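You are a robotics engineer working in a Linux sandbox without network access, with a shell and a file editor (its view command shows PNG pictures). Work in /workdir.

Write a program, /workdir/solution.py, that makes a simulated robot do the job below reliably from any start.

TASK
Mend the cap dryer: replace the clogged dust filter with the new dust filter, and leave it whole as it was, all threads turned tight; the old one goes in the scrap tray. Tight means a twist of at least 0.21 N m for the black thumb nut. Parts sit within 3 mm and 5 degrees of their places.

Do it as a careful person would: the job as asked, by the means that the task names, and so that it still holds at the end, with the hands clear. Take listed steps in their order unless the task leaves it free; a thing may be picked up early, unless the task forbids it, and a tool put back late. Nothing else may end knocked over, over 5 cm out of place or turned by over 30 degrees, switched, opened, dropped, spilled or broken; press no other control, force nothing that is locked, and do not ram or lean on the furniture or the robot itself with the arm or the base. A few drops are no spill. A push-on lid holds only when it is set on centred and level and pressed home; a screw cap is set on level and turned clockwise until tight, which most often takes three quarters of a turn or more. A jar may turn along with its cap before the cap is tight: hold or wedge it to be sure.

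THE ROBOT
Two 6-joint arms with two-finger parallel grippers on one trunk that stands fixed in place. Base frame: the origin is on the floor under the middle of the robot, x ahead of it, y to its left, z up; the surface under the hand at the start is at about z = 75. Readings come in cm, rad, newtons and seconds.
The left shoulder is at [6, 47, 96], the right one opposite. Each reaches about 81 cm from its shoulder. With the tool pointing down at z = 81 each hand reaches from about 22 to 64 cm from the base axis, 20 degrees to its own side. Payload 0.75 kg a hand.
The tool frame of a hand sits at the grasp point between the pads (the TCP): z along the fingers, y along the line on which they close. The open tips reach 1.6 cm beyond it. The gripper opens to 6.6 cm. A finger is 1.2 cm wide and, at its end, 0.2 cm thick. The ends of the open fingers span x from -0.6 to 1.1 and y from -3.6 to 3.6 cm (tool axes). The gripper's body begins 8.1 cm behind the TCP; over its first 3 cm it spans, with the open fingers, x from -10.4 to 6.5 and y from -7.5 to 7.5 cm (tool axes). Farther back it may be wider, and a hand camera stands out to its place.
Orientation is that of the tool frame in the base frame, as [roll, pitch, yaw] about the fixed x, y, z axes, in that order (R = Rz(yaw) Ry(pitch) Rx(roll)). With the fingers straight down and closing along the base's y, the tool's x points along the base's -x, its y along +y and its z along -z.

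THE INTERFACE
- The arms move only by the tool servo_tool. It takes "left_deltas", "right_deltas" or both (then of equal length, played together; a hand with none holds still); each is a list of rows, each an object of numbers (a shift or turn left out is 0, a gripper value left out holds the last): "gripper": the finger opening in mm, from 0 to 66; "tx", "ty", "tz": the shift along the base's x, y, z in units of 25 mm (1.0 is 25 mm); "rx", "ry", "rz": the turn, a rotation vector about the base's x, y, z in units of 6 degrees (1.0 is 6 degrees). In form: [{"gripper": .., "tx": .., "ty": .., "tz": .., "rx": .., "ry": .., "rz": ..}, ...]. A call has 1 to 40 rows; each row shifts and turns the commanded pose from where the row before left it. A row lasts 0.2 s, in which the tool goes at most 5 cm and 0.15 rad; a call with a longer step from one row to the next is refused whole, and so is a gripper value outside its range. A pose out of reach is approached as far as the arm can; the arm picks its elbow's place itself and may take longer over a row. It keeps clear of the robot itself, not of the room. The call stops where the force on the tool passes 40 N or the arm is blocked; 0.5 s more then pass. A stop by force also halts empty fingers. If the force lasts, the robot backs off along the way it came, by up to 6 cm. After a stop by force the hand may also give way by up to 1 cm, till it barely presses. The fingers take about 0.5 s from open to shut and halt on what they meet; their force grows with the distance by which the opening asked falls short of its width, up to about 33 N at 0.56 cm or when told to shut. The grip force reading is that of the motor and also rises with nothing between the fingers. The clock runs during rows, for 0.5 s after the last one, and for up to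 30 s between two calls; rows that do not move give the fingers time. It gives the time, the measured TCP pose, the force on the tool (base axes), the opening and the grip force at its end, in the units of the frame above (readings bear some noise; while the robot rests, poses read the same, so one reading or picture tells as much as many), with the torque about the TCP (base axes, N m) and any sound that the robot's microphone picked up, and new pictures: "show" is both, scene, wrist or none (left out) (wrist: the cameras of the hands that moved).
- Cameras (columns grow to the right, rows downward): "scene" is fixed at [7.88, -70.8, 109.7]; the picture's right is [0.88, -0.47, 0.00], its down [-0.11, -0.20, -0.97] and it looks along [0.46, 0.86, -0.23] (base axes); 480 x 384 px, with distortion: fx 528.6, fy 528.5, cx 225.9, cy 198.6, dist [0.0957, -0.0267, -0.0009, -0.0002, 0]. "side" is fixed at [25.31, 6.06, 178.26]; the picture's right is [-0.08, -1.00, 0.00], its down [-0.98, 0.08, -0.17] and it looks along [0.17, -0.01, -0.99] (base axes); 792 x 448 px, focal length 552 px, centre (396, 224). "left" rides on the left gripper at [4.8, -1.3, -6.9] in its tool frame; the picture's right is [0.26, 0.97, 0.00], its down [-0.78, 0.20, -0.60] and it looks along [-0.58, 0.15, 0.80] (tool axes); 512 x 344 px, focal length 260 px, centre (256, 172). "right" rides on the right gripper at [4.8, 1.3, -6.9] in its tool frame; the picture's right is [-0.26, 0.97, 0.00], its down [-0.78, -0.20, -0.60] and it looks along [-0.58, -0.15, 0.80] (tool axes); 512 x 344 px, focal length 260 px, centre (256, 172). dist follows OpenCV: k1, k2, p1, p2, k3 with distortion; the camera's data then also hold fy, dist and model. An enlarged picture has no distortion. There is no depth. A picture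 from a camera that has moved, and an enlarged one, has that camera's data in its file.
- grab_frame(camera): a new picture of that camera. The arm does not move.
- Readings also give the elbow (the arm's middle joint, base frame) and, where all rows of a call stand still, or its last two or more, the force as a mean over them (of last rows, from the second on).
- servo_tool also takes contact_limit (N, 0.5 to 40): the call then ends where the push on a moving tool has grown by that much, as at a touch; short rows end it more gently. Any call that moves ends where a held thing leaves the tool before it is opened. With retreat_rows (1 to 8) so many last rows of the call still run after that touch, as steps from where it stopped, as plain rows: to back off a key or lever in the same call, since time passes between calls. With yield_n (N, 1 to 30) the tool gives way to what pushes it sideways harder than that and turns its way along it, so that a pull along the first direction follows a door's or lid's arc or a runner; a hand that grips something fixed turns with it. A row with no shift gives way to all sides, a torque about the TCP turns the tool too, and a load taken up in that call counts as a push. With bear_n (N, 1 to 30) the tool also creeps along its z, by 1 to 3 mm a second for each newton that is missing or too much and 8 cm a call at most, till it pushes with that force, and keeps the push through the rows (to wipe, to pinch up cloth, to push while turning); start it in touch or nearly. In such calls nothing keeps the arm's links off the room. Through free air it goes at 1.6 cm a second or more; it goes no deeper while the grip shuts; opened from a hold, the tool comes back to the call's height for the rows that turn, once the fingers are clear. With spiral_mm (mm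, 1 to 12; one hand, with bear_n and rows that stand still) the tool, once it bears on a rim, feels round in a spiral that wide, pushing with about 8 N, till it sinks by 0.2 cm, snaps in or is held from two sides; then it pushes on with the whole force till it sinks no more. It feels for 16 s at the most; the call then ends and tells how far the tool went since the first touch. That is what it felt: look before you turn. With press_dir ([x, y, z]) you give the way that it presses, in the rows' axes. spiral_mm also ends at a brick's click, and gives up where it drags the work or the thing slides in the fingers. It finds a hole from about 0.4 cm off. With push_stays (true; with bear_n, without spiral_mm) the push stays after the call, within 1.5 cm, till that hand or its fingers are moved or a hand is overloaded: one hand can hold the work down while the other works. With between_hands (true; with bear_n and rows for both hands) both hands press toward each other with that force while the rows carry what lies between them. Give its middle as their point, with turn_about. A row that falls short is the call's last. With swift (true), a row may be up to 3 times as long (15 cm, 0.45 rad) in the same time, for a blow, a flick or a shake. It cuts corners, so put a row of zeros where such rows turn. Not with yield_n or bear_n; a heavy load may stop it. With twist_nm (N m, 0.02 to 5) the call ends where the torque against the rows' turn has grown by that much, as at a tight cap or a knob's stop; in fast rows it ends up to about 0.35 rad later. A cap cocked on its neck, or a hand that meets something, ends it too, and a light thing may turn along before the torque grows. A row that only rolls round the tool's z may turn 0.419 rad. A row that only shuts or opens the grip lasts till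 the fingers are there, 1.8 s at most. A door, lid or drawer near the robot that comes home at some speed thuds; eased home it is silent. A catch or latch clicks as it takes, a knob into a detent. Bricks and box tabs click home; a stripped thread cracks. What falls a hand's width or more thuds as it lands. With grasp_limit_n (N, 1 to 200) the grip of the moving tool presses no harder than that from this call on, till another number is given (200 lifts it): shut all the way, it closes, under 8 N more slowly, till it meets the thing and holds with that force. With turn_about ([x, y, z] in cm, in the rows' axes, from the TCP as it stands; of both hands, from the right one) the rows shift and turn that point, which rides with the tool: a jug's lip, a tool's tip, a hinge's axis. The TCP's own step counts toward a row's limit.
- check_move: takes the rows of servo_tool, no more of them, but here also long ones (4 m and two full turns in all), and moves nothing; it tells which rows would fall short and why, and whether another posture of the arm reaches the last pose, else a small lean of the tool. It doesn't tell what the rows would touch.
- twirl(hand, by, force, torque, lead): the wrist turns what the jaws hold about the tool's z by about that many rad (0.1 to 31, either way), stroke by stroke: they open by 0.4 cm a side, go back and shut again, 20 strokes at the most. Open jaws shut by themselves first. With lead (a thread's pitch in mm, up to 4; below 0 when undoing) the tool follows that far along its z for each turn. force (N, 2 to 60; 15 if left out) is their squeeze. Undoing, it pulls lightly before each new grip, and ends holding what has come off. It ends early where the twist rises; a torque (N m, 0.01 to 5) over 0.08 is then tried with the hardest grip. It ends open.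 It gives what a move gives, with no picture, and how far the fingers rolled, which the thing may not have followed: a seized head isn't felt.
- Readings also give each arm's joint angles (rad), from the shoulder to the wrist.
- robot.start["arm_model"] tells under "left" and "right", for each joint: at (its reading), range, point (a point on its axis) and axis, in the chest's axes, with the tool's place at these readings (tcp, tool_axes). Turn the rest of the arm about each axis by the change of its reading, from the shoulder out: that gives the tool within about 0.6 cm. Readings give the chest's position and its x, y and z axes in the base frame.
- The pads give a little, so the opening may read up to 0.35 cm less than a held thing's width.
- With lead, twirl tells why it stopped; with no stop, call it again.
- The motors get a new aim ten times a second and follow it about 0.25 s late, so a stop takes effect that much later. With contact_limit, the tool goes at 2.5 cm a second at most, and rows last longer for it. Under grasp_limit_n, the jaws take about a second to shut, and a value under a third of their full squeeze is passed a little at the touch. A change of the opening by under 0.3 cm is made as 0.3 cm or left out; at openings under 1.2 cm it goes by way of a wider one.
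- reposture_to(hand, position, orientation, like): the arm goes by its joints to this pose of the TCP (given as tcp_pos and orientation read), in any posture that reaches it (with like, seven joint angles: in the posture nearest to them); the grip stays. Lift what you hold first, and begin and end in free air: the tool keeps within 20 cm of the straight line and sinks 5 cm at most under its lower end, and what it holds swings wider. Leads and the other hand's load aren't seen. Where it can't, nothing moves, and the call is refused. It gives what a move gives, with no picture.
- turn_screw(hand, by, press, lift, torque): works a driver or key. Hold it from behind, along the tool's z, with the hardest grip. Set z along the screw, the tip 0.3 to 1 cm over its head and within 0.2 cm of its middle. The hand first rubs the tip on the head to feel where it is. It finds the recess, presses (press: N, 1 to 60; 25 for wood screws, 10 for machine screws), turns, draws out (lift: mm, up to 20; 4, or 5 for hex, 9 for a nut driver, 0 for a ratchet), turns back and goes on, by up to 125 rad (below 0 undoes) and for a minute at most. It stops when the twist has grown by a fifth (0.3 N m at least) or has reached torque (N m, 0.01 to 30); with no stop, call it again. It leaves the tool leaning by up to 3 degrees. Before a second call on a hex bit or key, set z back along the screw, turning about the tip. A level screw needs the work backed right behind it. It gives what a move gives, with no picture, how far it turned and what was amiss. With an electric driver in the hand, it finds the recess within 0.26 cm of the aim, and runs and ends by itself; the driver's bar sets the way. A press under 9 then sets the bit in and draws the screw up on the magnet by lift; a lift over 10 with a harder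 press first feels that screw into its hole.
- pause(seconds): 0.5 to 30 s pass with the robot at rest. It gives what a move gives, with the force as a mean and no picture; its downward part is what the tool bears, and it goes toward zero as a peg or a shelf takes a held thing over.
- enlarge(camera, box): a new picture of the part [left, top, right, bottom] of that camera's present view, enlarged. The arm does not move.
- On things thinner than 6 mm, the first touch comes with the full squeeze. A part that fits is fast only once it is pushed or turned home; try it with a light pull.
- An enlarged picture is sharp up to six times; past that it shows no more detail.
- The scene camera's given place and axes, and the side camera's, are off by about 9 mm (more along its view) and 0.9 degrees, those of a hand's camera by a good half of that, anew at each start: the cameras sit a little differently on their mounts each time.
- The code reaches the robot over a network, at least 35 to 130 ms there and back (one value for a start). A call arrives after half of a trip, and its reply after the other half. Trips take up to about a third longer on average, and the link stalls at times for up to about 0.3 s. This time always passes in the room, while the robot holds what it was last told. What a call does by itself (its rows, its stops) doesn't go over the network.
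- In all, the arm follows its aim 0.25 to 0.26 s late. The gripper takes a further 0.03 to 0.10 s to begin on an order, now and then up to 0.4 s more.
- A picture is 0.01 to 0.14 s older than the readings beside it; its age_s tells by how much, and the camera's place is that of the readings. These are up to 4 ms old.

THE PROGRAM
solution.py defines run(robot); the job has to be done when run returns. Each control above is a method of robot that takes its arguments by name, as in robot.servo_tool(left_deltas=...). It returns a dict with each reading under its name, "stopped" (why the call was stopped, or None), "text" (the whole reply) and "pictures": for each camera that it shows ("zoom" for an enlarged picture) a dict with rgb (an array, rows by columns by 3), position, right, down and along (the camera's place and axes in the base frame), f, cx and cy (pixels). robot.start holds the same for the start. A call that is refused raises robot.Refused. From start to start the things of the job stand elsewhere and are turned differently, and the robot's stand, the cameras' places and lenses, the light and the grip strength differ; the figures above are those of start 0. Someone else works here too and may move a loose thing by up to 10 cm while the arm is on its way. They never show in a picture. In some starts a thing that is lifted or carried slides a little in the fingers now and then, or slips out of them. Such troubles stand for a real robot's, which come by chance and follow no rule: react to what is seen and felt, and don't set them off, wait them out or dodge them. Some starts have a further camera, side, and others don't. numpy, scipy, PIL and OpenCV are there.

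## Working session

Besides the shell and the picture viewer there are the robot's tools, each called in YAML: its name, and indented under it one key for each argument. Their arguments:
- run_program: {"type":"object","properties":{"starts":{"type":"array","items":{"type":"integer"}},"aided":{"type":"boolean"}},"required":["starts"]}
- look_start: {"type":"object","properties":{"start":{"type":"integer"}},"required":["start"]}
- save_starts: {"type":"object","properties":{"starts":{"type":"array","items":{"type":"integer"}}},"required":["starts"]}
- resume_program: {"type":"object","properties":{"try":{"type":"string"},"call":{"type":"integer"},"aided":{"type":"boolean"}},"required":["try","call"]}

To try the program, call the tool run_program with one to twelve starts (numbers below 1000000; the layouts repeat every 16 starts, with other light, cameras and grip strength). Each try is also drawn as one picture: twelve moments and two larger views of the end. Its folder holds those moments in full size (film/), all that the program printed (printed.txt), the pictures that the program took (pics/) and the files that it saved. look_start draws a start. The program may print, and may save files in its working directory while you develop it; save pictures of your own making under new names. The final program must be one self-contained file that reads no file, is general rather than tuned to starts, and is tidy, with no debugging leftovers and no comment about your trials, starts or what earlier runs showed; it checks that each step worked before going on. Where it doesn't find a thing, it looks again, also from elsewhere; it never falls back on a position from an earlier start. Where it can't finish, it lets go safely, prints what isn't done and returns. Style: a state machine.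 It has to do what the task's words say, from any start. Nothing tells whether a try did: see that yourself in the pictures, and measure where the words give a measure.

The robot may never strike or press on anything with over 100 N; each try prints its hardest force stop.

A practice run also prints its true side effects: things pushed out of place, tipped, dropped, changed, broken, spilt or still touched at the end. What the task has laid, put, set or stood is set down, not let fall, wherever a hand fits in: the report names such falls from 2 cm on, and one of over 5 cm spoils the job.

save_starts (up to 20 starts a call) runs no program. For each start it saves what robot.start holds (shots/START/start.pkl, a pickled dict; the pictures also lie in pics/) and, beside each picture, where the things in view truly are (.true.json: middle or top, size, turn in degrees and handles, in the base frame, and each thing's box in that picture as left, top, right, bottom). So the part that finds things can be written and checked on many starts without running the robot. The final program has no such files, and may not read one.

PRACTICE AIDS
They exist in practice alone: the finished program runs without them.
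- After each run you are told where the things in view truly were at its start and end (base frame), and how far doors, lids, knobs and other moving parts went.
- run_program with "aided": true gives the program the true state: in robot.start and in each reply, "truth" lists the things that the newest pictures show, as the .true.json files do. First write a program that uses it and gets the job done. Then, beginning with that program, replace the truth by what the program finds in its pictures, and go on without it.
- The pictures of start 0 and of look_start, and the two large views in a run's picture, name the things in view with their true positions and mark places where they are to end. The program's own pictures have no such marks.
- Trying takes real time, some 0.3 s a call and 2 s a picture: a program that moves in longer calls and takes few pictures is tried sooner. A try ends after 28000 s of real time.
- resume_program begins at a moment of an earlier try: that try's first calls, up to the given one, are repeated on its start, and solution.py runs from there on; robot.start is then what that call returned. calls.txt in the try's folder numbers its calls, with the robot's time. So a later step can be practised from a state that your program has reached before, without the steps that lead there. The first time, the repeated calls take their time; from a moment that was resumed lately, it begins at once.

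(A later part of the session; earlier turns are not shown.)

```bash
cd /workdir; sed -n 300,365p src/j_job.py; cat src/h_parts.py
```

```text
        part, arm, bench = self.part, self.arm, self.bench
        start, site, part.pose = arm.T, part.site, bench.pose_of(part)
        part.site = Site.HAND
        if not arm.pull(shift(z=0.8) @ start, 4):
            arm.feel_slack()
            arm.go(start, 0.5)
            part.site = site
            raise Trouble("the %s doesn't come off" % part.name)
        arm.go(shift(z=bench.lift_from(part, part.pose, site)) @ start, 0.5)
        if site is Site.DRYER:
            self.belief.loosen(0.15, 0.02)
        self.inspect_hold()
        return State.CARRY

    def carry(self):
        part, arm, planner = self.part, self.arm, self.planner
        cost, self.target = planner.placing(arm, part, self.hold, self.site, *planner.places(part, self.site, self.taker))
        if not np.isfinite(cost):
            if self.site is Site.BOARD:
                raise Trouble("there is no place for the %s" % part.name)
            self.site = Site.BOARD
            return State.CARRY
        if self.site is Site.DRYER:
            self.travel(planner.peek(arm, part, self.hold, self.target))
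            self.target = inv(self.bench.dryer) @ self.target
            return State.SEAT
        self.bench.bad_spots.append(self.target)   # till the part stands there
        self.travel(shift(z=self.bench.lift_from(part, self.target, self.site)) @ self.target @ inv(self.hold))
        return State.SET_DOWN

    def set_down(self):
        part, arm = self.part, self.arm
        view = self.inspect_hold()
        if self.site is Site.TRAY and self.tray_has_moved(view, 1.0):
            return State.CARRY
        arm.descend(shift(z=0.7) @ self.target @ inv(self.hold))
        if self.site is Site.TRAY and self.tray_has_moved(self.inspect_hold(), 1.7):
            raise Trouble("the tray has moved")
        arm.press_down(3.0)
        if (arm.T @ self.hold)[2, 3] > self.target[2, 3] + 0.7:
            raise Trouble("something is under the %s" % part.name)
        self.bench.bad_spots.pop()
        return State.RELEASE

    def seat(self):
        part, arm, bench = self.part, self.arm, self.bench

        def at(height):
            return bench.dryer @ shift(z=height - part.seat[2, 3]) @ self.target @ inv(self.hold)

        def seated():
            return (inv(bench.dryer) @ arm.T @ self.hold)[2, 3] < part.seat[2, 3] + 0.3

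        def guide():
            return apply(self.hold, part.guide * UP)

        if not self.sight_dryer(self.inspect_hold(), 2.5):
            raise Trouble("the dryer can't be made out")
        arm.go(at(part.clear), 1.0)
        arm.align(at(part.clear), 0.15, 2)
        arm.descend(at(part.entry + 0.7))
        self.sight_dryer(self.inspect_hold())
        arm.align(at(part.entry + 0.4), 0.2, 2)
        arm.steer(at(part.entry), guide(), 0.06)
        if not isinstance(part, Nut):
            arm.press_down(3.0)
# ---------------------------------------------------------------- the dryer's parts, and what stands round them

HEADINGS = around(24)
HALF_ROUND = around(36)[:18]   # the base and the hood look the same turned half round

PLATFORM = (17.3, 83.7)   # x and z of the front edge of the robot's own stand
BOARD_TOP = 75.8
BOARD_HALF = np.array([17.5, 32.0])
TRAY = [Box(6.25, 6.25, 0.0, 2.5)]
TRAY_FLOOR = 0.4

STUD_X = 8.2
BASE_TOP = 5.5
BASE = Box(10.5, 5.75, 0.25, BASE_TOP, 0.7)
POST = Cylinder(0.37, 5.5, 11.5, drawn="")
STUDS = {x: Cylinder(0.3, 5.5, 7.0, x, "st") for x in (-STUD_X, STUD_X)}


class Site(enum.Enum):
    DRYER, BOARD, TRAY, HAND, ASTRAY = range(5)


class Part:
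    """A part that is gripped across an upright round handle, width wide, at the height grip above its foot.

    Coming down to its seat, its foot is free of the dryer down to clear and meets a pin or a hole at entry.
    On the board it takes up about the radius bulk.
    yaw_cost is that of seating it turned to another of the HEADINGS than it came with.
    """

    round, yaw_cost = True, 0.5
    turns = (0.0,)   # at which to look for it when it may have been moved
    leeway = 0.3     # how far beside its seat it may seem to sit
    guide = 0.0      # the height above its foot of the hole or pin that finds the seat
    threaded = False
    shifted = False  # whether it has had to make room

    def __init__(self, name, seat_x, seat_z):
        self.name, self.seat = name, shift(seat_x, 0.0, seat_z)
        self.site, self.pose = Site.DRYER, None

    @property
    def gape(self):
        return self.width + 1.6


class Disc(Part):
    width, entry, clear, bulk = 2.08, 11.5, 13.0, 4.5

    def __init__(self, name, seat_z, thickness, inner):
        super().__init__(name, 0.0, seat_z)
        self.grip, self.top = thickness + 0.85, thickness + 1.3
        self.hull = [Cylinder(3.585, 0.0, thickness), Cylinder(1.1, thickness, self.top, drawn="ts")]
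        self.solids = self.hull + [Ring(inner, thickness), Ring(0.44, self.top)]


class Hood(Part):
    round, yaw_cost, turns = False, math.inf, wrap(HALF_ROUND, math.pi)
    width, grip, top, entry, clear, bulk = 3.45, 11.2, 13.5, 7.2, 13.0, 7.0
    hull = [Cylinder(4.17, 0.0, 7.0), Cylinder(1.8, 7.0, 12.7, drawn="sb"), Cylinder(1.55, 12.7, 13.5, drawn="t"),
            Box(9.68, 1.5, 0.0, 0.5, top_only=True)]
    solids = hull + [Ring(1.38, 13.5), Ring(0.37, 0.5, STUD_X), Ring(0.37, 0.5, -STUD_X)]


class Cage(Part):
    yaw_cost, turns, leeway = np.tile((1.5, math.inf), 12), np.radians([0, -7.5, 7.5, 15]), 0.17
    width, grip, top, entry, clear, bulk, guide = 2.01, 6.8, 7.8, 15.2, 20.3, 8.5, 4.5
    hull = [Cylinder(7.7, 0.0, 2.5), Cylinder(6.3, 2.5, 4.6), Cylinder(4.2, 4.6, 5.95), Cylinder(1.04, 5.95, 7.75)]
    solids = [Ring(7.68, 0.6), Ring(7.23, 0.6), Cylinder(2.18, 5.5, 5.97, drawn="t"), hull[-1],
              Ribs(12, zip((7.4, 7.22, 6.67, 5.8, 4.64, 3.25, 1.69), (0.55, 1.74, 2.87, 3.88, 4.73, 5.38, 5.78)), 0.26)]


class Nut(Part):
    yaw_cost = 0.0
    width, grip, top, entry, clear, bulk = 2.5, 1.0, 1.4, 7.2, 9.5, 2.5
    hull = [Cylinder(1.37, 0.35, 1.4)]
    solids = hull + [Ring(0.33, 1.4)]
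    tight_z, pitch, thread_turns = 6.0, 0.1, 6.2

    def __init__(self, name, seat_x):
        super().__init__(name, seat_x, self.tight_z)
        self.threaded = self.tight = True
        self.turns_out, self.height_error, self.wound = 0.0, 0.0, False

    @property
    def rise(self):
        """How far it stands above its tight place."""
        return self.seat[2, 3] - self.tight_z

    def seen_at(self, z):
        """Take in a measured height. Till the nut is wound, that only tells the error of the view."""
        if not self.wound:
            self.height_error = z - self.seat[2, 3]
        self.seat = shift(self.seat[0, 3], 0.0, self.tight_z + np.clip(z - self.height_error - self.tight_z, 0.0, 0.7))

    def comes_off(self):
        self.threaded, self.turns_out = False, self.thread_turns
        self.seat = shift(self.seat[0, 3], 0.0, self.tight_z + self.pitch * self.thread_turns)


class Bench:
    """Where everything is."""

    def __init__(self, belief):
        self.belief, self.board, self.tray = belief, None, None
        self.bad_spots = []   # where a part couldn't be set down
        self.cage, self.hood = Cage("dome cage", 0.0, 13.4), Hood("air hood", 0.0, 5.5)
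        self.nuts = [Nut("first thumb nut", -STUD_X), Nut("second thumb nut", STUD_X)]
        self.guard, self.charcoal = Disc("filter guard", 10.0, 0.4, 3.25), Disc("charcoal filter", 8.0, 0.7, 3.36)
        self.clogged, self.fresh = Disc("clogged dust filter", 5.5, 1.2, 3.36), Disc("new dust filter", 5.5, 1.2, 3.36)
        self.fresh.site = None
        self.parts = [self.cage, *self.nuts, self.hood, self.guard, self.charcoal, self.clogged, self.fresh]

    @property
    def dryer(self):
        return self.belief.dryer

    def pose_of(self, part):
        return self.dryer @ part.seat if part.site is Site.DRYER else part.pose

    def site_at(self, T):
        """Where a loose part at the pose T is."""
        if T[2, 3] > BOARD_TOP + 4:
            return Site.ASTRAY
        return Site.TRAY if np.abs(apply(inv(self.tray), T[:3, 3])[:2]).max() < 3.2 else Site.BOARD

    def lift_from(self, part, T, site):
        """How far the part has to rise from the pose T to be free."""
        if site is Site.DRYER or (site is Site.ASTRAY and T[2, 3] > BOARD_TOP + 4):
            return max(2.5, self.dryer[2, 3] + part.clear - T[2, 3])
        return 5.0 if site is Site.TRAY else 2.5

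    def standing(self, but=None):
        return [part for part in self.parts if part.site not in (None, Site.HAND) and part is not but]

    def screens(self, but=None):
        """What may hide a thing from a camera."""
        return [Placed([BASE], self.dryer)] + [Placed(p.solids, self.pose_of(p)) for p in self.standing(but)]

    def dryer_model(self, but=None):
        """The solids by which the dryer is known in a picture, and the things that only hide it."""
        outer = [p for p in (self.cage, self.hood, *self.nuts) if p.site is Site.DRYER and p is not but]
        studs = [STUDS[nut.seat[0, 3]] for nut in self.nuts if nut.site is not Site.DRYER]
        return ([BASE, *studs] + [Placed(p.solids, p.seat) for p in outer],
                [Placed(p.solids, self.pose_of(p)) for p in self.standing() if p not in outer])

    def obstacles(self, but=None, tray=True):
        things = [Placed([BASE, POST, *STUDS.values()], self.dryer)]
        things += [Placed(part.hull, self.pose_of(part)) for part in self.standing(but)]
        return things + ([Placed(TRAY, self.tray)] if tray else [])

    def surroundings(self, points):
        """The distance from each point to the robot's platform, and to where boxes or a leaflet may stand."""
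        x, y, z = np.moveaxis(apply(inv(self.board), points), -1, 0)
        return np.minimum.reduce([corner_distance(points[..., 0] - PLATFORM[0], points[..., 2] - PLATFORM[1]),
                                  corner_distance(BOARD_HALF[1] + 2.0 - np.abs(y), z - 10.6),
                                  corner_distance(BOARD_HALF[0] + 3.5 + 0.25 * z - x, z - 26.0)])

    def room_at(self, points, but=None, tray=True):
        """The distance from each point to the nearest thing."""
        if self.board is None:
            return points[..., 2] - (BOARD_TOP + 23.0)
        return np.minimum.reduce([points[..., 2] - BOARD_TOP, self.surroundings(points)]
                                 + [thing.distance(points) for thing in self.obstacles(but, tray)])

    def margin_at(self, points):
        """How far each point lies within the board's edge."""
        return (BOARD_HALF - np.abs(apply(inv(self.board), points)[..., :2])).min(axis=-1)
```

```bash
cd /workdir; cat src/i_plan.py; cat dev/harness.py; cat tools/sub.py; cat /tmp/a3.py
```

```text
# ---------------------------------------------------------------- planning

LEANS = np.radians(np.arange(-35, 36, 5))
LEAN_COSTS = 4 * LEANS ** 2 + 15 * np.maximum(LEANS - 0.15, 0) ** 2   # the camera sees badly from low down
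STROKE_HEIGHT = 1.0   # of the pads above a nut's foot
NUT_GAPE = 3.8
CROWDED = 9.0         # the cost of having to make room
HEADROOM = 14.5       # above this over the board, no loose part can be in the way
SWEEP = 0.8           # of one stroke; it turns the eight-sided nut on by one side


def skin_of(part):
    return np.vstack([solid.skin() for solid in part.hull])


class Planner:
    """Chooses postures, grasps, places and routes by their cost; what can't be done costs infinitely much."""

    def __init__(self, bench, arms):
        self.bench, self.arms = bench, arms

    def arm_room(self, arm, q, **leaving_out):
        """The least distance of the gripper's body, wrist and forearm from anything, for each posture."""
        _, elbow, wrist, tool = arm.chain.frames(q)
        limbs = np.concatenate([apply(wrist, np.outer((0, 3, 6), UP)),
                                apply(elbow, np.outer((0, 7, 14, 20, 25), UP))], axis=-2)
        return np.minimum(self.bench.room_at(apply(tool, arm.body), **leaving_out).min(axis=-1),
                          self.bench.room_at(limbs, **leaving_out).min(axis=-1) - 4.0)

    def pose_cost(self, arm, tools, opening, **leaving_out):
        """The cost of standing at each of the tool poses."""
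        q = arm.chain.solve(tools)
        cost = arm.chain.strain(q)
        open_to = np.isfinite(cost)
        if open_to.any():
            body = self.arm_room(arm, q[open_to], **leaving_out)
            fingers = self.bench.room_at(apply(tools[open_to], finger_points(opening)), **leaving_out).min(axis=-1)
            cost[open_to] += np.where((body > 0.45) & (fingers > 0.12), 2 * np.maximum(1.5 - body, 0) ** 2, np.inf)
        return cost

    def place_cost(self, arm, part, poses, holds, site):
        """The cost of lifting the part from poses, or lowering it to them; holds are its poses in the tool frame."""
        tools = poses @ inv(holds)
        lift = self.bench.lift_from(part, poses.reshape(-1, 4, 4)[0], site)
        return np.maximum(*(self.pose_cost(arm, shift(z=z) @ tools, part.gape, but=part, tray=site is not Site.TRAY)
                            for z in (0.0, lift)))

    def blur(self, arm, part, tool, hold):
        """How badly a picture from this pose would show the held part's place over the dryer."""
        camera, held = arm.camera_at(tool, part.width), Placed(part.solids, tool @ hold)
        solids, others = self.bench.dryer_model(but=part)
        bars = [Placed(part.hull, held.T)] + [other for other in others if other.solids is not part.solids]
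        prior = spread_of(0.4, 0.4, 0.2, 0.01, 0.01, 0.04)
        dryer = camera.expected_spread(Placed(solids, self.bench.dryer), prior, bars)
        own = camera.expected_spread(held, prior)
        return tuple(math.sqrt(s[0, 0] + s[1, 1] + (0 if part.round and s is own else STUD_X ** 2 * s[5, 5]))
                     for s in (dryer, own))

    def with_sight(self, arm, part, cost, poses, holds):
        """The costs with that of the view added, for the cheapest of the ways to hold the part over its seat."""
        poses, holds = (np.broadcast_to(T, cost.shape + (4, 4)).reshape(-1, 4, 4) for T in (poses, holds))
        total, lift = np.full(cost.size, np.inf), shift(z=part.clear - part.seat[2, 3])
        for k in np.argsort(cost, axis=None)[:120]:
            if cost.flat[k] < total.min() + (0 if part.round else 3):
                dryer, own = self.blur(arm, part, lift @ poses[k] @ inv(holds[k]), holds[k])
                total[k] = cost.flat[k] + min(4 * dryer, 1.0) + 10 * own
        return total.reshape(cost.shape)

    def grasps(self, arm, part, site):
        """The ways for the arm to take the part to the site, as (cost, hold), the cheapest first."""
        holds = inv(shift(z=part.grip) @ pointing_down(HEADINGS[:, None], LEANS) @ shift(*-PADS))
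        here = self.bench.pose_of(part)
        fits = Placed(part.hull, np.eye(4)).distance(apply(inv(holds), arm.body)).min(axis=-1) > 0.5
        cost = np.where(fits, LEAN_COSTS, np.inf) + self.place_cost(arm, part, here, holds, part.site)
        if site is not Site.BOARD:
            there = self.place_cost(arm, part, self.goal(part, site), holds, site)
            cost = cost + np.minimum(there, there.min(axis=0) + (np.min(part.yaw_cost) if site is Site.DRYER else 0))
        if not part.round:
            cost = self.with_sight(arm, part, cost, self.goal(part, Site.DRYER), holds)
        cost, holds = cost.ravel(), holds.reshape(-1, 4, 4)
        return [(cost[k], holds[k]) for k in np.argsort(cost)[:12] if np.isfinite(cost[k])]

    def goal(self, part, site):
        return self.bench.dryer @ part.seat if site is Site.DRYER else self.bench.tray @ shift(z=TRAY_FLOOR)

    def places(self, part, site, taker):
        """The poses that the part may take at the site, with their costs."""
        if site is Site.BOARD:
            return self.free_spots(part, taker)
        turned = part.yaw_cost if site is Site.DRYER else 0.0
        return self.goal(part, site) @ spin("z", HEADINGS), np.where(HEADINGS == 0, 0.0, turned)

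    def placing(self, arm, part, hold, site, poses, cost):
        """The cost and the pose of the best of these places for the held part."""
        poses = shift(z=max(0.0, 0.2 - apply(inv(hold), finger_points(part.gape))[:, 2].min())) @ poses
        rough = cost + arm.chain.strain(arm.chain.solve(poses @ inv(hold)))
        likely = np.argsort(rough)[:400]
        poses, cost = poses[likely], cost[likely] + self.place_cost(arm, part, poses[likely], hold, site)
        if site is Site.DRYER:
            cost = self.with_sight(arm, part, cost, poses, hold)
        return cost.min(), poses[cost.argmin()]

    def reach_costs(self, arm, part, spots):
        """How awkward it is for the arm to take the part from each spot."""
        away, leans = arm.chain.shoulder - spots[:, :3, 3], LEANS[LEANS >= 0]
        tools = shift(z=part.grip + 3) @ spots[:, None] @ pointing_down(np.arctan2(away[:, 1:2], away[:, :1]), leans)
        return (arm.chain.strain(arm.chain.solve(tools @ shift(*-PADS))) + 4 * leans ** 2).min(axis=1)

    def spot_costs(self, part, spots, but):
        """For each spot and heading, how tight a place it is for the part."""
        bench, skin, middles = self.bench, skin_of(part), spots[:, :3, 3] + 0.4 * UP

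        def room_at(points):
            return np.minimum.reduce([thing.distance(points) for thing in bench.obstacles(but)]
                                     + [bench.surroundings(points) + 0.5])

        radius, cost = part.hull[0].radius, np.full((len(spots), len(HEADINGS)), np.inf)
        margin = bench.margin_at(middles) - 0.55 * radius
        free = (room_at(middles) > max(radius + 1.2, 4.0)) & (margin > 1.0)
        poses = spots[free, None] @ spin("z", HEADINGS[:1 if part.round else None])
        room = room_at(apply(poses, skin[skin[:, 2] == skin[:, 2].min()] * (1, 1, 0) + 0.4 * UP)).min(axis=-1)
        cost[free] = np.where(room > 1.2, 0.12 * np.maximum(4.0 - room, 0) ** 2, np.inf)
        extra = 0.1 * np.maximum(3.5 - margin, 0) ** 2 + 0.01 * np.linalg.norm(middles - bench.dryer[:3, 3], axis=-1)
        for T in bench.bad_spots:
            extra += np.maximum(part.bulk + 8 - np.linalg.norm(spots[:, :2, 3] - T[:2, 3], axis=-1), 0)
        if part is bench.hood:   # it would be in the gripper's way
            for T in (bench.dryer, bench.tray, bench.pose_of(bench.fresh)):
                extra += 0.03 * np.maximum(16 - np.linalg.norm(spots[:, :2, 3] - T[:2, 3], axis=-1), 0) ** 2
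        return cost + extra[:, None]

    def crowding(self, part, spots):
        """For each spot of the part, the least cost found for then parking the parts that are still to come off."""
        bench, waiting = self.bench, []
        for later in [bench.hood, bench.clogged, bench.guard, bench.charcoal, *bench.nuts]:
            if later is part or later.site is not Site.DRYER or bench.fresh.site is Site.DRYER:
                continue
            arms = self.takers(later, Site.DRYER)
            reach = np.min([self.reach_costs(arm, later, spots) for arm in arms[:1] or self.arms], axis=0)
            if later is bench.clogged:   # it needs a spot only if it has to change hands
                scrappers = self.takers(later, Site.TRAY)
                if not scrappers or set(arms) & set(scrappers):
                    continue
                reach += self.reach_costs(scrappers[0], later, spots)
            waiting.append((later.bulk, reach + self.spot_costs(later, spots, part).min(axis=1)))
        apart = np.linalg.norm(spots[:, None, :2, 3] - spots[:, :2, 3], axis=-1)
        best, dice = np.full(len(spots), np.inf), np.random.default_rng(0)
        for _ in range(24):
            room, total = apart - part.bulk, np.zeros(len(spots))
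            for bulk, cost in waiting:
                usable = np.flatnonzero(np.isfinite(cost))
                if len(usable):
                    offers = np.where(room[:, usable] > bulk, cost[usable], CROWDED)
                    pick = (offers + spots[usable, :2, 3] @ dice.normal(0, 0.06, 2)).argmin(axis=1)
                    total += offers[np.arange(len(spots)), pick]
                    room = np.minimum(room, apart[usable[pick]] - bulk)
                else:
                    total += CROWDED
            best = np.minimum(best, total)
        return best

    def free_spots(self, part, taker):
        """Poses on the board where the part may wait till the taker fetches it, with their costs."""
        x, y = grid(span(-15, 15, 1.5), span(-30, 30, 1.5)).T
        spots = shift(*apply(self.bench.board, np.c_[x, y, 0 * x]).T[:2], BOARD_TOP)
        crowding = self.crowding(part, spots)
        if part is self.bench.cage and not part.shifted:   # where it is in the way, the other arm can move it on
            handed_on = np.max([self.reach_costs(arm, part, spots) for arm in self.arms], axis=0)
            crowding = np.minimum(crowding, handed_on + CROWDED)
        cost = self.spot_costs(part, spots, part) + (self.reach_costs(taker, part, spots) + crowding)[:, None]
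        return (spots[:, None] @ spin("z", HEADINGS)).reshape(-1, 4, 4), cost.ravel()

    def transfer(self, part, site, busy):
        """The cost, arm, hold, site and taker of the part's next move; by way of the board if need be."""
        for target, taker in [(site, None)] + [(Site.BOARD, taker) for taker in self.takers(part, site)]:
            best = (np.inf,)
            for arm in sorted(self.arms, key=lambda arm: arm is not busy):
                grasps = self.grasps(arm, part, target)
                places = self.places(part, target, taker or arm) if grasps else None
                for cost, hold in grasps:
                    cost += 0.5 * (arm is not busy)
                    if cost + places[1].min() + 0.5 < best[0]:
                        cost += self.placing(arm, part, hold, target, *places)[0]
                        best = (cost, arm, hold) if cost < best[0] else best
            if np.isfinite(best[0]):
                return (*best, target, taker or best[1])
        return np.inf, None, None, None, None

    def takers(self, part, site):
        """The arms that could put the part at the site, the handiest first."""
        if site is Site.BOARD:
            return []
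        holds = inv(shift(z=part.grip) @ pointing_down(HEADINGS[:, None], LEANS) @ shift(*-PADS))
        tools = shift(z=np.array([0.0, self.bench.lift_from(part, self.goal(part, site), site)]))[:, None, None]
        tools = tools @ self.goal(part, site) @ inv(holds)
        costs = {arm: (arm.chain.strain(arm.chain.solve(tools)).max(axis=0) + LEAN_COSTS).min() for arm in self.arms}
        return sorted((arm for arm in self.arms if np.isfinite(costs[arm])), key=costs.get)

    def strokes(self, nut, busy):
        """The arm for turning the nut, and its tool's pose in the nut's frame at mid-stroke."""
        rolls, leans = around(64), np.radians([0, 4, 8, 11, 14, 17, 20, 23])
        half = round(SWEEP / 2 / rolls[1])
        axes = shift(z=STROKE_HEIGHT) @ pointing_down(around(16)[:, None], leans)
        tools = axes[:, :, None] @ spin("z", rolls) @ shift(-0.6 * PADS[0], 0.0, -PADS[2])
        down, best = shift(z=-nut.rise) @ self.bench.pose_of(nut) @ tools, (np.inf,)
        for arm in self.arms:
            cost = self.pose_cost(arm, down, NUT_GAPE, but=nut)
            cost = np.maximum(cost, arm.chain.strain(arm.chain.solve(shift(z=1.0) @ down)))
            cost += 30 * tools[..., 2, 1] ** 2 + 25 * leans[:, None] ** 2 + 0.5 * (arm is not busy)
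            above = np.maximum(*(self.pose_cost(arm, shift(z=z) @ down[:, :, ::2], NUT_GAPE, but=nut)
                                 for z in (1.5, 3.0))).repeat(2, axis=-1)
            total = np.max([np.roll(cost, k, axis=-1) for k in range(-half, half + 1)], axis=0) + 0.3 * above
            if total.min() < best[0]:
                best = (total.min(), arm, tools.reshape(-1, 4, 4)[total.argmin()])
        if not np.isfinite(best[0]):
            raise Trouble("no arm can turn the %s" % nut.name)
        return best[1:]

    def peek(self, arm, part, hold, seat):
        """A pose near the seat from which the dryer shows well beside the held part."""
        over = shift(z=part.clear - part.seat[2, 3]) @ seat @ inv(hold)
        moves = [(0.0, 0.0, 0.0)] + [(r * math.cos(a), r * math.sin(a), z) for a in around(8)
                                     for r, z in ((3.5, 1.0), (7.0, 1.0), (11.0, 1.0))]
        tools = shift(*np.transpose(moves)) @ over
        cost = self.pose_cost(arm, tools, part.width) + 0.04 * np.linalg.norm(moves, axis=1)
        cost[1:][self.bench.room_at(apply(tools[1:] @ hold, skin_of(part))).min(axis=-1) < 1.4] = np.inf
        for k in np.flatnonzero(np.isfinite(cost)):
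            cost[k] += 10 * self.blur(arm, part, tools[k], hold)[0]
        return tools[cost.argmin()]

    def viewpoint(self, arm, point, height, used=()):
        """A pose from which the camera looks down on the point from that height, unlike the poses used so far."""
        tools = pointing_down(HEADINGS[:, None], LEANS).reshape(-1, 4, 4)
        rays = tools[:, :3, :3] @ arm.camera_at(np.eye(4), WIDE_OPEN).rays((256, 135))
        eyes = point + rays * (height / np.minimum(rays[:, 2:], -0.2))
        tools[:, :3, 3] = eyes - tools[:, :3, :3] @ arm.mount[:3, 3]
        cost = self.pose_cost(arm, tools, WIDE_OPEN) + 8 * (1 + unit(rays)[:, 2])
        cost += 0.15 * np.abs(arm.chain.solve(tools) - arm.posture)[:, 5]
        cost[self.bench.room_at(apply(tools, PADS)) < 4.0] = np.inf
        for T in used:
            cost += 2 * np.exp(-wrap(yaw_of(tools) - yaw_of(T)) ** 2)
        if not np.isfinite(cost.min()):
            raise Trouble("the %s hand can't get a view" % arm.name)
        return tools[cost.argmin()]

    def raised(self, arm, T, z):
        """Poses within reach with the pads at that height: one that leans further than T, one drawn inwards."""
        chain, T = arm.chain, shift(z=z - apply(T, PADS)[2]) @ T
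        inward = unit((chain.shoulder - T[:3, 3]) * (1, 1, 0))
        steps, turn = np.arange(25)[:, None], np.cross(UP, inward)
        leaning = np.array([nudged(T, np.r_[0, 0, 0, 0.03 * k * turn]) for k in steps])
        drawn = shift(*(0.7 * steps * inward).T) @ T
        return [poses[(chain.strain(chain.solve(poses)) + 0.1 * steps[:, 0]).argmin()] for poses in (leaning, drawn)]

    def above(self, arm, T, rise, opening):
        """The tool so far above T, or as near to that as the arm can stand."""
        tools = np.array([shift(z=rise) @ T] + self.raised(arm, T, apply(T, PADS)[2] + rise))
        return tools[(self.pose_cost(arm, tools, opening) + (0.0, 0.7, 1.5)).argmin()]

    def route(self, arm, goal, opening, part=None, hold=None):
        """Tool poses that lead to the goal well clear of everything; longer ways go over the loose parts' heads."""
        points = finger_points(opening)
        if part:
            points = np.vstack([points, apply(hold, skin_of(part))])
        start = arm.T
        low, high = sorted(apply(T, PADS)[2] for T in (start, goal))
        ways = [[goal]]
        for z in [low, high] + list(np.arange(high + 2, max(high + 5, BOARD_TOP + 36), 2.0)):
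            for A, B in zip(self.raised(arm, start, max(z, apply(start, PADS)[2])),
                            self.raised(arm, goal, max(z, apply(goal, PADS)[2]))):
                ways.append([T for T, end in ((A, start), (B, goal)) if norm(twist_between(T, end)) > 0.3] + [goal])
        best = (np.inf,)
        for way in ways:
            q = arm.chain.solve(np.array([start] + way))
            tools = np.concatenate([arm.chain.path(a, b, 1.0) for a, b in zip(q, q[1:])])
            q = arm.chain.solve(tools)
            room = np.minimum(self.arm_room(arm, q), self.bench.room_at(apply(tools, points)).min(axis=-1))
            strain = np.minimum(arm.chain.strain(q), 30)
            steps = np.diff(apply(tools, PADS), axis=0)
            is_low = apply(tools[1:], points)[..., 2].min(axis=-1) < BOARD_TOP + HEADROOM
            length = np.linalg.norm(steps, axis=1).sum() + 4 * np.linalg.norm(steps[is_low, :2], axis=1).sum()
            cost = 0.04 * length + 0.2 * len(way) + 0.3 * (np.maximum(2.5 - room, 0) ** 2).sum() + 0.02 * strain.sum()
            if room.min() > min(0.5, room[0] - 0.2, room[-1] - 0.2) and cost < best[0]:
                best = (cost, way)
        if not np.isfinite(best[0]):
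            raise Trouble("the %s hand finds no clear way" % arm.name)
        return best[1]
# ======================= development harness =======================
import sys, pickle, time, io, os, traceback
np.set_printoptions(precision=2, suppress=True, linewidth=200)
RESUME = None; STOP = None; PATCH = None; HOOK = None
_G = globals()
class _P(pickle.Pickler):
    def persistent_id(s, o):
        if isinstance(o, _Rec): return 'robot'
        if isinstance(o, enum.Enum): return ('enum', type(o).__name__, o.name)
        if isinstance(o, type) and _G.get(o.__name__) is o: return ('class', o.__name__)
class _U(pickle.Unpickler):
    def persistent_load(s, k): return s.robot if k == 'robot' else _G[k[1]][k[2]] if k[0] == 'enum' else _G[k[1]]
def dump(o, path):
    with open(path, 'wb') as f: _P(f).dump(o)
def load(path, robot=None):
    u = _U(open(path, 'rb')); u.robot = robot; return u.load()
class _Rec:
    def __init__(s, robot):
        s.r, s.start, s.Refused, s.n, s.t, s.truth, s.calls = robot, robot.start, robot.Refused, 0, 0.0, {}, open('rows.txt', 'w', buffering=1); s.take(robot.start)
    def take(s, r):
        seen = {}
        for t in r.get('truth', []): seen.setdefault(t['name'], []).append(t)
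        s.truth.update(seen); s.t = r.get('t', s.t); s.last = r
    def __getattr__(s, name):
        def f(**kw):
            r = getattr(s.r, name)(**kw); s.n += 1; s.take(r)
            for side in ('left', 'right'):
                if side + '_deltas' in kw:
                    rows = kw[side + '_deltas']; tot = np.sum([[x[k] for k in ('tx', 'ty', 'tz', 'rx', 'ry', 'rz')] for x in rows], axis=0) * ([2.5] * 3 + [6] * 3)
                    print(s.n, '%.1f' % s.t, side[0], len(rows), tot, rows[-1].get('gripper', ''), {k: v for k, v in kw.items() if 'deltas' not in k} or '', '|', r[side + '_tcp_pos'], 'F', r[side + '_contact_force'], 'M', r[side + '_moment'], 'w', r[side + '_gripper_width'], 'q', r[side + '_joint angles'], r['stopped'] or '', file=s.calls)
            extra = [l for l in r['text'].split('\n') if 'sound' in l.lower()]
            if r['stopped'] or extra: print('    ! call', s.n, r['stopped'], extra)
            if 'bear_n' in kw: print('    bear', kw['bear_n'], kw.get('spiral_mm'), r['text'].split('\n')[0][:260])
            return r
        return f
def fmt(e): return '%s %s' % (np.round(e[:3], 2), np.round(np.degrees(e[3:]), 1))
def bright(rgb, g=1.4): return np.ascontiguousarray(np.clip(255 * (rgb[..., ::-1] / 255.) ** (1 / g), 0, 255).astype(np.uint8))
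def overlay(view, things, text=''):
    s = 1.5; im = cv2.resize(bright(view.rgb, 1.5), None, fx=s, fy=s, interpolation=cv2.INTER_CUBIC)
    for k, t in enumerate(things):
        rows = view.outline(t, things[:k] + things[k + 1:])
        for q in view.project(rows[::2, :3])[0]: cv2.circle(im, tuple(np.int32((q * s - .5) * 16)), 14, [(0, 255, 0), (0, 0, 255), (255, 0, 255), (0, 255, 255)][k % 4], -1, cv2.LINE_AA, 4)
    cv2.putText(im, text, (5, 505), 0, .7, (0, 255, 255), 2); return im
def scene_things(job):
    b = job.bench; things = []
    if b.dryer is not None: things.append(Placed([BASE], b.dryer))
    if job.steps and job.part.site is Site.HAND: things.append(Placed(job.part.solids, job.arm.T @ job.hold))
    if b.dryer is not None: things += [Placed(p.solids, b.pose_of(p)) for p in b.standing()]
    if b.tray is not None: things.append(Placed(TRAY, b.tray))
    return things
def _instrument(job, rec):
    pend = []
    def flush():
        while pend:
            n, v, tag = pend.pop()
            cv2.imwrite('o%04d.jpg' % n, overlay(v, scene_things(job), '%d %s' % (n, tag)), [1, 85])
    look, play = Arm.look, Arm.play
    def look2(a):
        v = look(a); pend.append((rec.n, v, job.state.name)); dump((v, job), 'v%04d.pkl' % rec.n) if KEEP_VIEWS else None; return v
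    def play2(a, *args, **kw): flush(); return play(a, *args, **kw)
    Arm.look, Arm.play = look2, play2
    loc, take, last = locate, Belief.take_in, {}
    fe = fit_edges
    def fe2(*a, **k): last['fit'] = f = fe(*a, **k); return f
    def loc2(views, solids, guess, *a, **k):
        t = time.process_time(); fits = loc(views, solids, guess, *a, **k); f = fits[0]
        if sys._getframe(1).f_code.co_name != 'sight' and not (QUIET and f.share > 0.6):
            print('    %d %s %.2f/%d' % (rec.n, sys._getframe(1).f_code.co_name, f.share, f.count), fmt(twist_between(guess, f.T)), 'at', f.T[:3, 3], 'tilt %.1f' % np.degrees(tilt_of(f.T)), '%.1fs' % (time.process_time() - t))
        return fits
    def take2(b, arm, *a):
        D, T = b.dryer, arm.T; ok = take(b, arm, *a); f = last['fit']
        if not (QUIET and f.share > 0.6): print('    %d sight %s %.2f/%d' % (rec.n, 'ok' if ok else 'FAILED', f.share, f.count), 'tool rel', fmt(twist_between(inv(D) @ T, inv(b.dryer) @ arm.T)), 'dryer', b.dryer[:3, 3], '%.1f' % np.degrees(yaw_of(b.dryer)), 'off', np.degrees(arm.offsets).round(1))
        return ok
    _G['fit_edges'], _G['locate'], Belief.take_in = fe2, loc2, take2
    fm = fit_mount
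    def fm2(shots, nominal):
        f = fm(shots, nominal); print('    mount %.2f' % f.share, fmt(twist_between(nominal, f.T))); return f
    _G['fit_mount'] = fm2
    pd = Arm.press_down
    def pd2(a, *args, **kw):
        T, t = a.T, rec.t; pd(a, *args, **kw); H = a.T @ job.hold
        print('    pressed', fmt(twist_between(T, a.T)), 'part in dryer', (inv(job.bench.dryer) @ H)[:3, 3], 'F', a.force, '%.1fs' % (rec.t - t))
    Arm.press_down = pd2
    sr = Arm.steer
    def sr2(a, T, point, *args):
        m = lambda: twist_between(a.T @ shift(*point), T @ shift(*point)); m0, n0 = m(), rec.n; sr(a, T, point, *args); print('    steer', fmt(m0), '->', fmt(m()), rec.n - n0)
    Arm.steer = sr2
    wr = Job.wrench
    def wr2(j, *a):
        r = wr(j, *a); print('    wrench', a, np.array(r)); return r
    Job.wrench = wr2
    wi = Job.wind
    def wi2(j, *a, **k):
        r = wi(j, *a, **k); nut = j.part; mid = j.stroke_pose(); ax = np.array([unit(mid[:3, 0] * (1, 1, 0)), unit(mid[:3, 1] * (1, 1, 0)), UP])
        tr = min(rec.truth.get('black thumb nut', [dict(centre=[0, 0, 0], yaw=0)]), key=lambda x: norm(np.array(x['centre']) - j.bench.pose_of(nut)[:3, 3]))
        print('    wind', np.array(a), k or '', 'out %.2f rise %.2f' % (nut.turns_out, nut.rise), 'nut-axis', last.get('found'), last.get('set'), 'droop %.2f' % j.droop, 't %.0f' % rec.t, *((tr['centre'], tr['yaw']) if rec.truth else ()), '' if r else 'STOPPED'); return r
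    Job.wind = wi2
    dh = Job.dryer_hangs
    def dh2(j):
        QUIET.append(1); l = _G['locate']; fits = []
        def l3(*a, **k): r = loc(*a, **k); fits.append(r[0]); return r
        _G['locate'] = l3
        try: r = dh(j)
        finally: QUIET.pop(); _G['locate'] = l
        D, nut = j.bench.dryer, j.part
        print('    %d hangs' % rec.n, r, 'rise %.2f' % (j.arm.T @ j.hold - D @ nut.seat)[2, 3], ['%.2f/%d d=%.2f' % (f.share, f.count, ((f.T - D) @ nut.seat)[2, 3]) for f in fits], 'Fz', j.arm.force[2]); return r
    Job.dryer_hangs = dh2
    def rel(j):
        mid = j.stroke_pose(); ax = np.array([unit(mid[:3, 0] * (1, 1, 0)), unit(mid[:3, 1] * (1, 1, 0)), UP])
        return ax @ (j.bench.pose_of(j.part)[:3, 3] + STROKE_HEIGHT * UP - apply(j.arm.T, (0, 0, PADS[2])))
    sn, cn = Job.see_nut, Job.centre_on_nut
    def sn2(j):
        QUIET.append(1)
        try: sn(j)
        except Trouble: print('    see_nut failed', last['fit'].share); raise
        finally: QUIET.pop()
        last['found'] = rel(j)
    def cn2(j, *a):
        r = cn(j, *a); last['set'] = rel(j); return r
    Job.see_nut, Job.centre_on_nut = sn2, cn2
    st = Planner.strokes
    def st2(p, *a):
        r = st(p, *a); print('    strokes', r[0].name, 'lean %.0f' % np.degrees(np.arccos(-r[1][2, 2]))); return r
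    Planner.strokes = st2
    def wrapped(state):
        f = getattr(Job, state.name.lower())
        def g(j):
            if sys._getframe(1).f_code.co_name != 'run': return f(j)
            flush(); dump(j, 's%04d.pkl' % rec.n) if not os.path.exists('s%04d.pkl' % rec.n) else None
            info = ''
            if state is State.APPROACH: info = '%s -> %s lean %.0f' % (j.arm.name, j.site.name, np.degrees(np.arccos(-j.hold[2, 2])))
            if state is State.RECOVER or state is State.GIVE_UP: info = '!!!!!! ' + j.last_trouble
            if state is State.CHOOSE and j.steps:
                nm = j.part.name.replace('new ', '').replace('first', 'black').replace('second', 'black')
                info = [(t['centre'], t['yaw'], t['tilt']) for k in (nm, 'dryer base') for t in rec.truth.get(k, [])] or ''
            print('%d t=%.0f real=%.0f %s %s' % (rec.n, rec.t, time.time() - rec.t0, state.name, j.part.name if j.steps else ''), info)
            if HOOK: HOOK(j, rec)
            if STOP and STOP(j): return State.END
            return f(j)
        setattr(Job, state.name.lower(), g)
    for state in State:
        if state is not State.END: wrapped(state)
    return flush
KEEP_VIEWS = True; QUIET = []
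def run(robot):
    out = sys.stdout; sys.stdout = open('log.txt', 'w', buffering=1); rec = _Rec(robot); rec.t0 = time.time()
    try:
        if RESUME:
            job = load(RESUME, rec); rec.n = int(RESUME[-8:-4])
            for a in job.arms: a.take_readings(robot.start) if a.name + '_tcp_pos' in robot.start else None
        else: job = Job(rec)
        flush = _instrument(job, rec)
        if PATCH: PATCH(job, rec)
        job.run(); flush()
    except Exception: traceback.print_exc(file=sys.stdout)
    sys.stdout = out
    lines = open('log.txt').read().split('\n')
    print('\n'.join([l[:200] for l in lines if '!!!' in l or 'wrench' in l][:30] + [l[:300] for l in lines[-3:]]))
def sub(p,*pairs):
    p='/workdir/'+p; s=open(p).read()
    for a,b in pairs:
        if isinstance(a,tuple):
            i=s.index(a[0]); j=s.index(a[1],i); s=s[:i]+b+s[j:]
        else:
            assert s.count(a)==1,(p,a,s.count(a)); s=s.replace(a,b)
    open(p,'w').write(s)
exec(open('/workdir/dev/off.py').read())
import re,ast
for run in sys.argv[1:]:
    j=load(sorted(glob.glob(f'/workdir/runs/{run}/s*.pkl'))[0]); print(run)
    L=open(f'/workdir/runs/{run}/log.txt').read().split('\n')
    marks=[(int(l.split()[0]),l) for l in L if re.match(r'\d+ t=',l)]
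    spans=[(a[0],b[0]) for a,b in zip(marks,marks[1:]) if 'TIGHTEN' in a[1]]
    R=open(f'/workdir/runs/{run}/rows.txt').read().split('\n')
    for a,b in spans:
        seq=None;prev=None
        for r in R:
            if not r or not a<int(r.split()[0])<=b: continue
            arm=j.arms[r.split()[2]=='r']; q=np.array(ast.literal_eval(r[r.index(' q ')+3:r.rindex(']')+1]))[MOVING]
            M=np.array(ast.literal_eval(re.search(r' M (\[.*?\])',r).group(1))); w=float(re.search(r' w (\S+)',r).group(1))
            tw=-M@arm.chain.forward(q)[:3,2]
            if '] 0.0 {' in r: seq=['(%.2f)'%prev]
            if seq is not None:
                if w>3.5: print('   ',' '.join(seq)); seq=None
                else: seq.append('%2.0f/%.0f'%(100*tw,100*(w-2.5)))
            prev=tw
        print()
```

```bash
cd /workdir; python3 /tmp/a3.py 040_start98 040_start104 040_start110 040_start108 039_start34 039_start54 039_start74 039_start93 2>&1 | tail -130; cat /tmp/a2.py
```

```text
040_start98
    (0.02) -0/12  8/12  2/12 -0/9  7/9  8/7  3/7 18/4 17/4 11/4 18/4 12/4 10/1 25/1
    (-0.03) -3/17 20/17 19/17 21/17 32/17 37/17

    (0.04) -2/20  6/17  9/17 15/17  7/15 13/15  9/12 16/12 14/9 18/9 18/7 17/7 27/4 36/4

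040_start104
    (0.00)  4/16 -2/12  1/12  6/12  4/12  3/9 14/9  6/5 10/5 17/5 17/5 21/5 23/5 27/5
    (0.02)  2/16 25/16 20/16 30/16 23/16 27/16 30/16 36/16

    (-0.01)  1/19 11/19 15/19 29/16 31/16 29/16 38/16

040_start110
    (-0.06)  7/20  9/20  9/20  8/16 14/16 13/16  6/16 18/16 14/16 14/16 10/16 15/16 13/20 12/20
    (0.03) -4/24 13/24 14/20 13/20 14/20  9/20  8/16 10/16 17/16 18/16 17/16 13/20 18/20 18/20
    (0.02) -9/13 -6/5 -4/5 14/2  6/2 18/2 13/2 14/2 10/-2 15/2 15/2 14/2 22/2 21/2
    (-0.08) -5/13  9/13 11/13  8/13 18/9 18/9 18/9  9/9  8/9 26/5 16/5 28/5 21/5 28/5
    (-0.02)  1/16 15/16 27/16 24/16 28/16 29/16 34/16 38/16

    (-0.06) -4/20 22/20 14/20 17/16 28/16 28/16 30/16 34/16 40/16

040_start108
    (0.09) -3/15 13/15 13/15  6/15 14/12 12/12 17/12  8/12 14/12 17/12 25/12 29/12 29/12 27/12
    (-0.02) -0/20 28/20 29/20 37/20

    (0.01) -6/12  9/12  8/12  7/9  8/9 11/9 14/7 14/7 15/7 21/7 22/7 23/7 26/7 31/7
    (0.02) -1/17 28/17 30/17 33/17 37/17

039_start34
    (-0.02)  3/14  6/9  4/8  8/4 35/3 29/3 35/3 44/3

    (-0.03)  2/20 33/20 34/20 21/19 29/16 17/12 24/9 11/6 12/3 34/1 40/0

039_start54
    (0.01)  5/8 20/5 24/5 33/5 44/1

    (0.02) -1/20 41/20

039_start74
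    (0.05) -11/13  5/9 14/6 17/4  6/4 12/2  9/0 18/0 28/0 21/0 32/0 26/0 35/-2 31/-2

    (0.03)  4/18 39/18

039_start93
    (-0.07)  3/22 34/22 34/22 36/22

    (-0.04)  1/19 29/19 28/19 32/19 37/19

import re,glob,ast,numpy as np
for f in sorted(glob.glob('/workdir/runs/03[4-9]_*/log.txt')+glob.glob('/workdir/runs/04*/log.txt')):
    L=open(f).read().split('\n'); i=0
    for i,l in enumerate(L):
        if ' SCREW ' in l and any('[0.8 1. ]' in x for x in L[i:i+12]):
            try:
                before=ast.literal_eval(L[i-1][L[i-1].index('['):])
            except Exception: continue
            seq=[];wr=[];lean=[]
            for m in L[i+1:]:
                if 'strokes' in m: lean.append(m.split()[1][0]+m.split()[-1])
                g=re.search(r'\] (-?[\d.]+) (STOPPED)?$',m)
                if 'wind' in m and g: seq.append(float(g.group(1)))
                if 'wrench' in m: wr.append(float(m.split()[-1].strip('[]')))
                if 'CHOOSE' in m and wr: after=ast.literal_eval(m[m.index('['):]); break
            else: continue
            nb=[x for x in before[:-1] if x[0][2]>82.8]
            if not nb: continue
            nb=nb[0]; na=min(after[:-1],key=lambda x:np.linalg.norm(np.array(x[0])-nb[0]))
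            tot=((nb[1]-before[-1][1])-(na[1]-after[-1][1]))%360
            last=((seq[-1]-after[-1][1])-(na[1]-after[-1][1])+180)%360-180
            print(f.split('/')[3],lean,'total 2160+%d'%(tot if tot<180 else tot-360),'in wrench %d'%last,np.round(wr,2))
```

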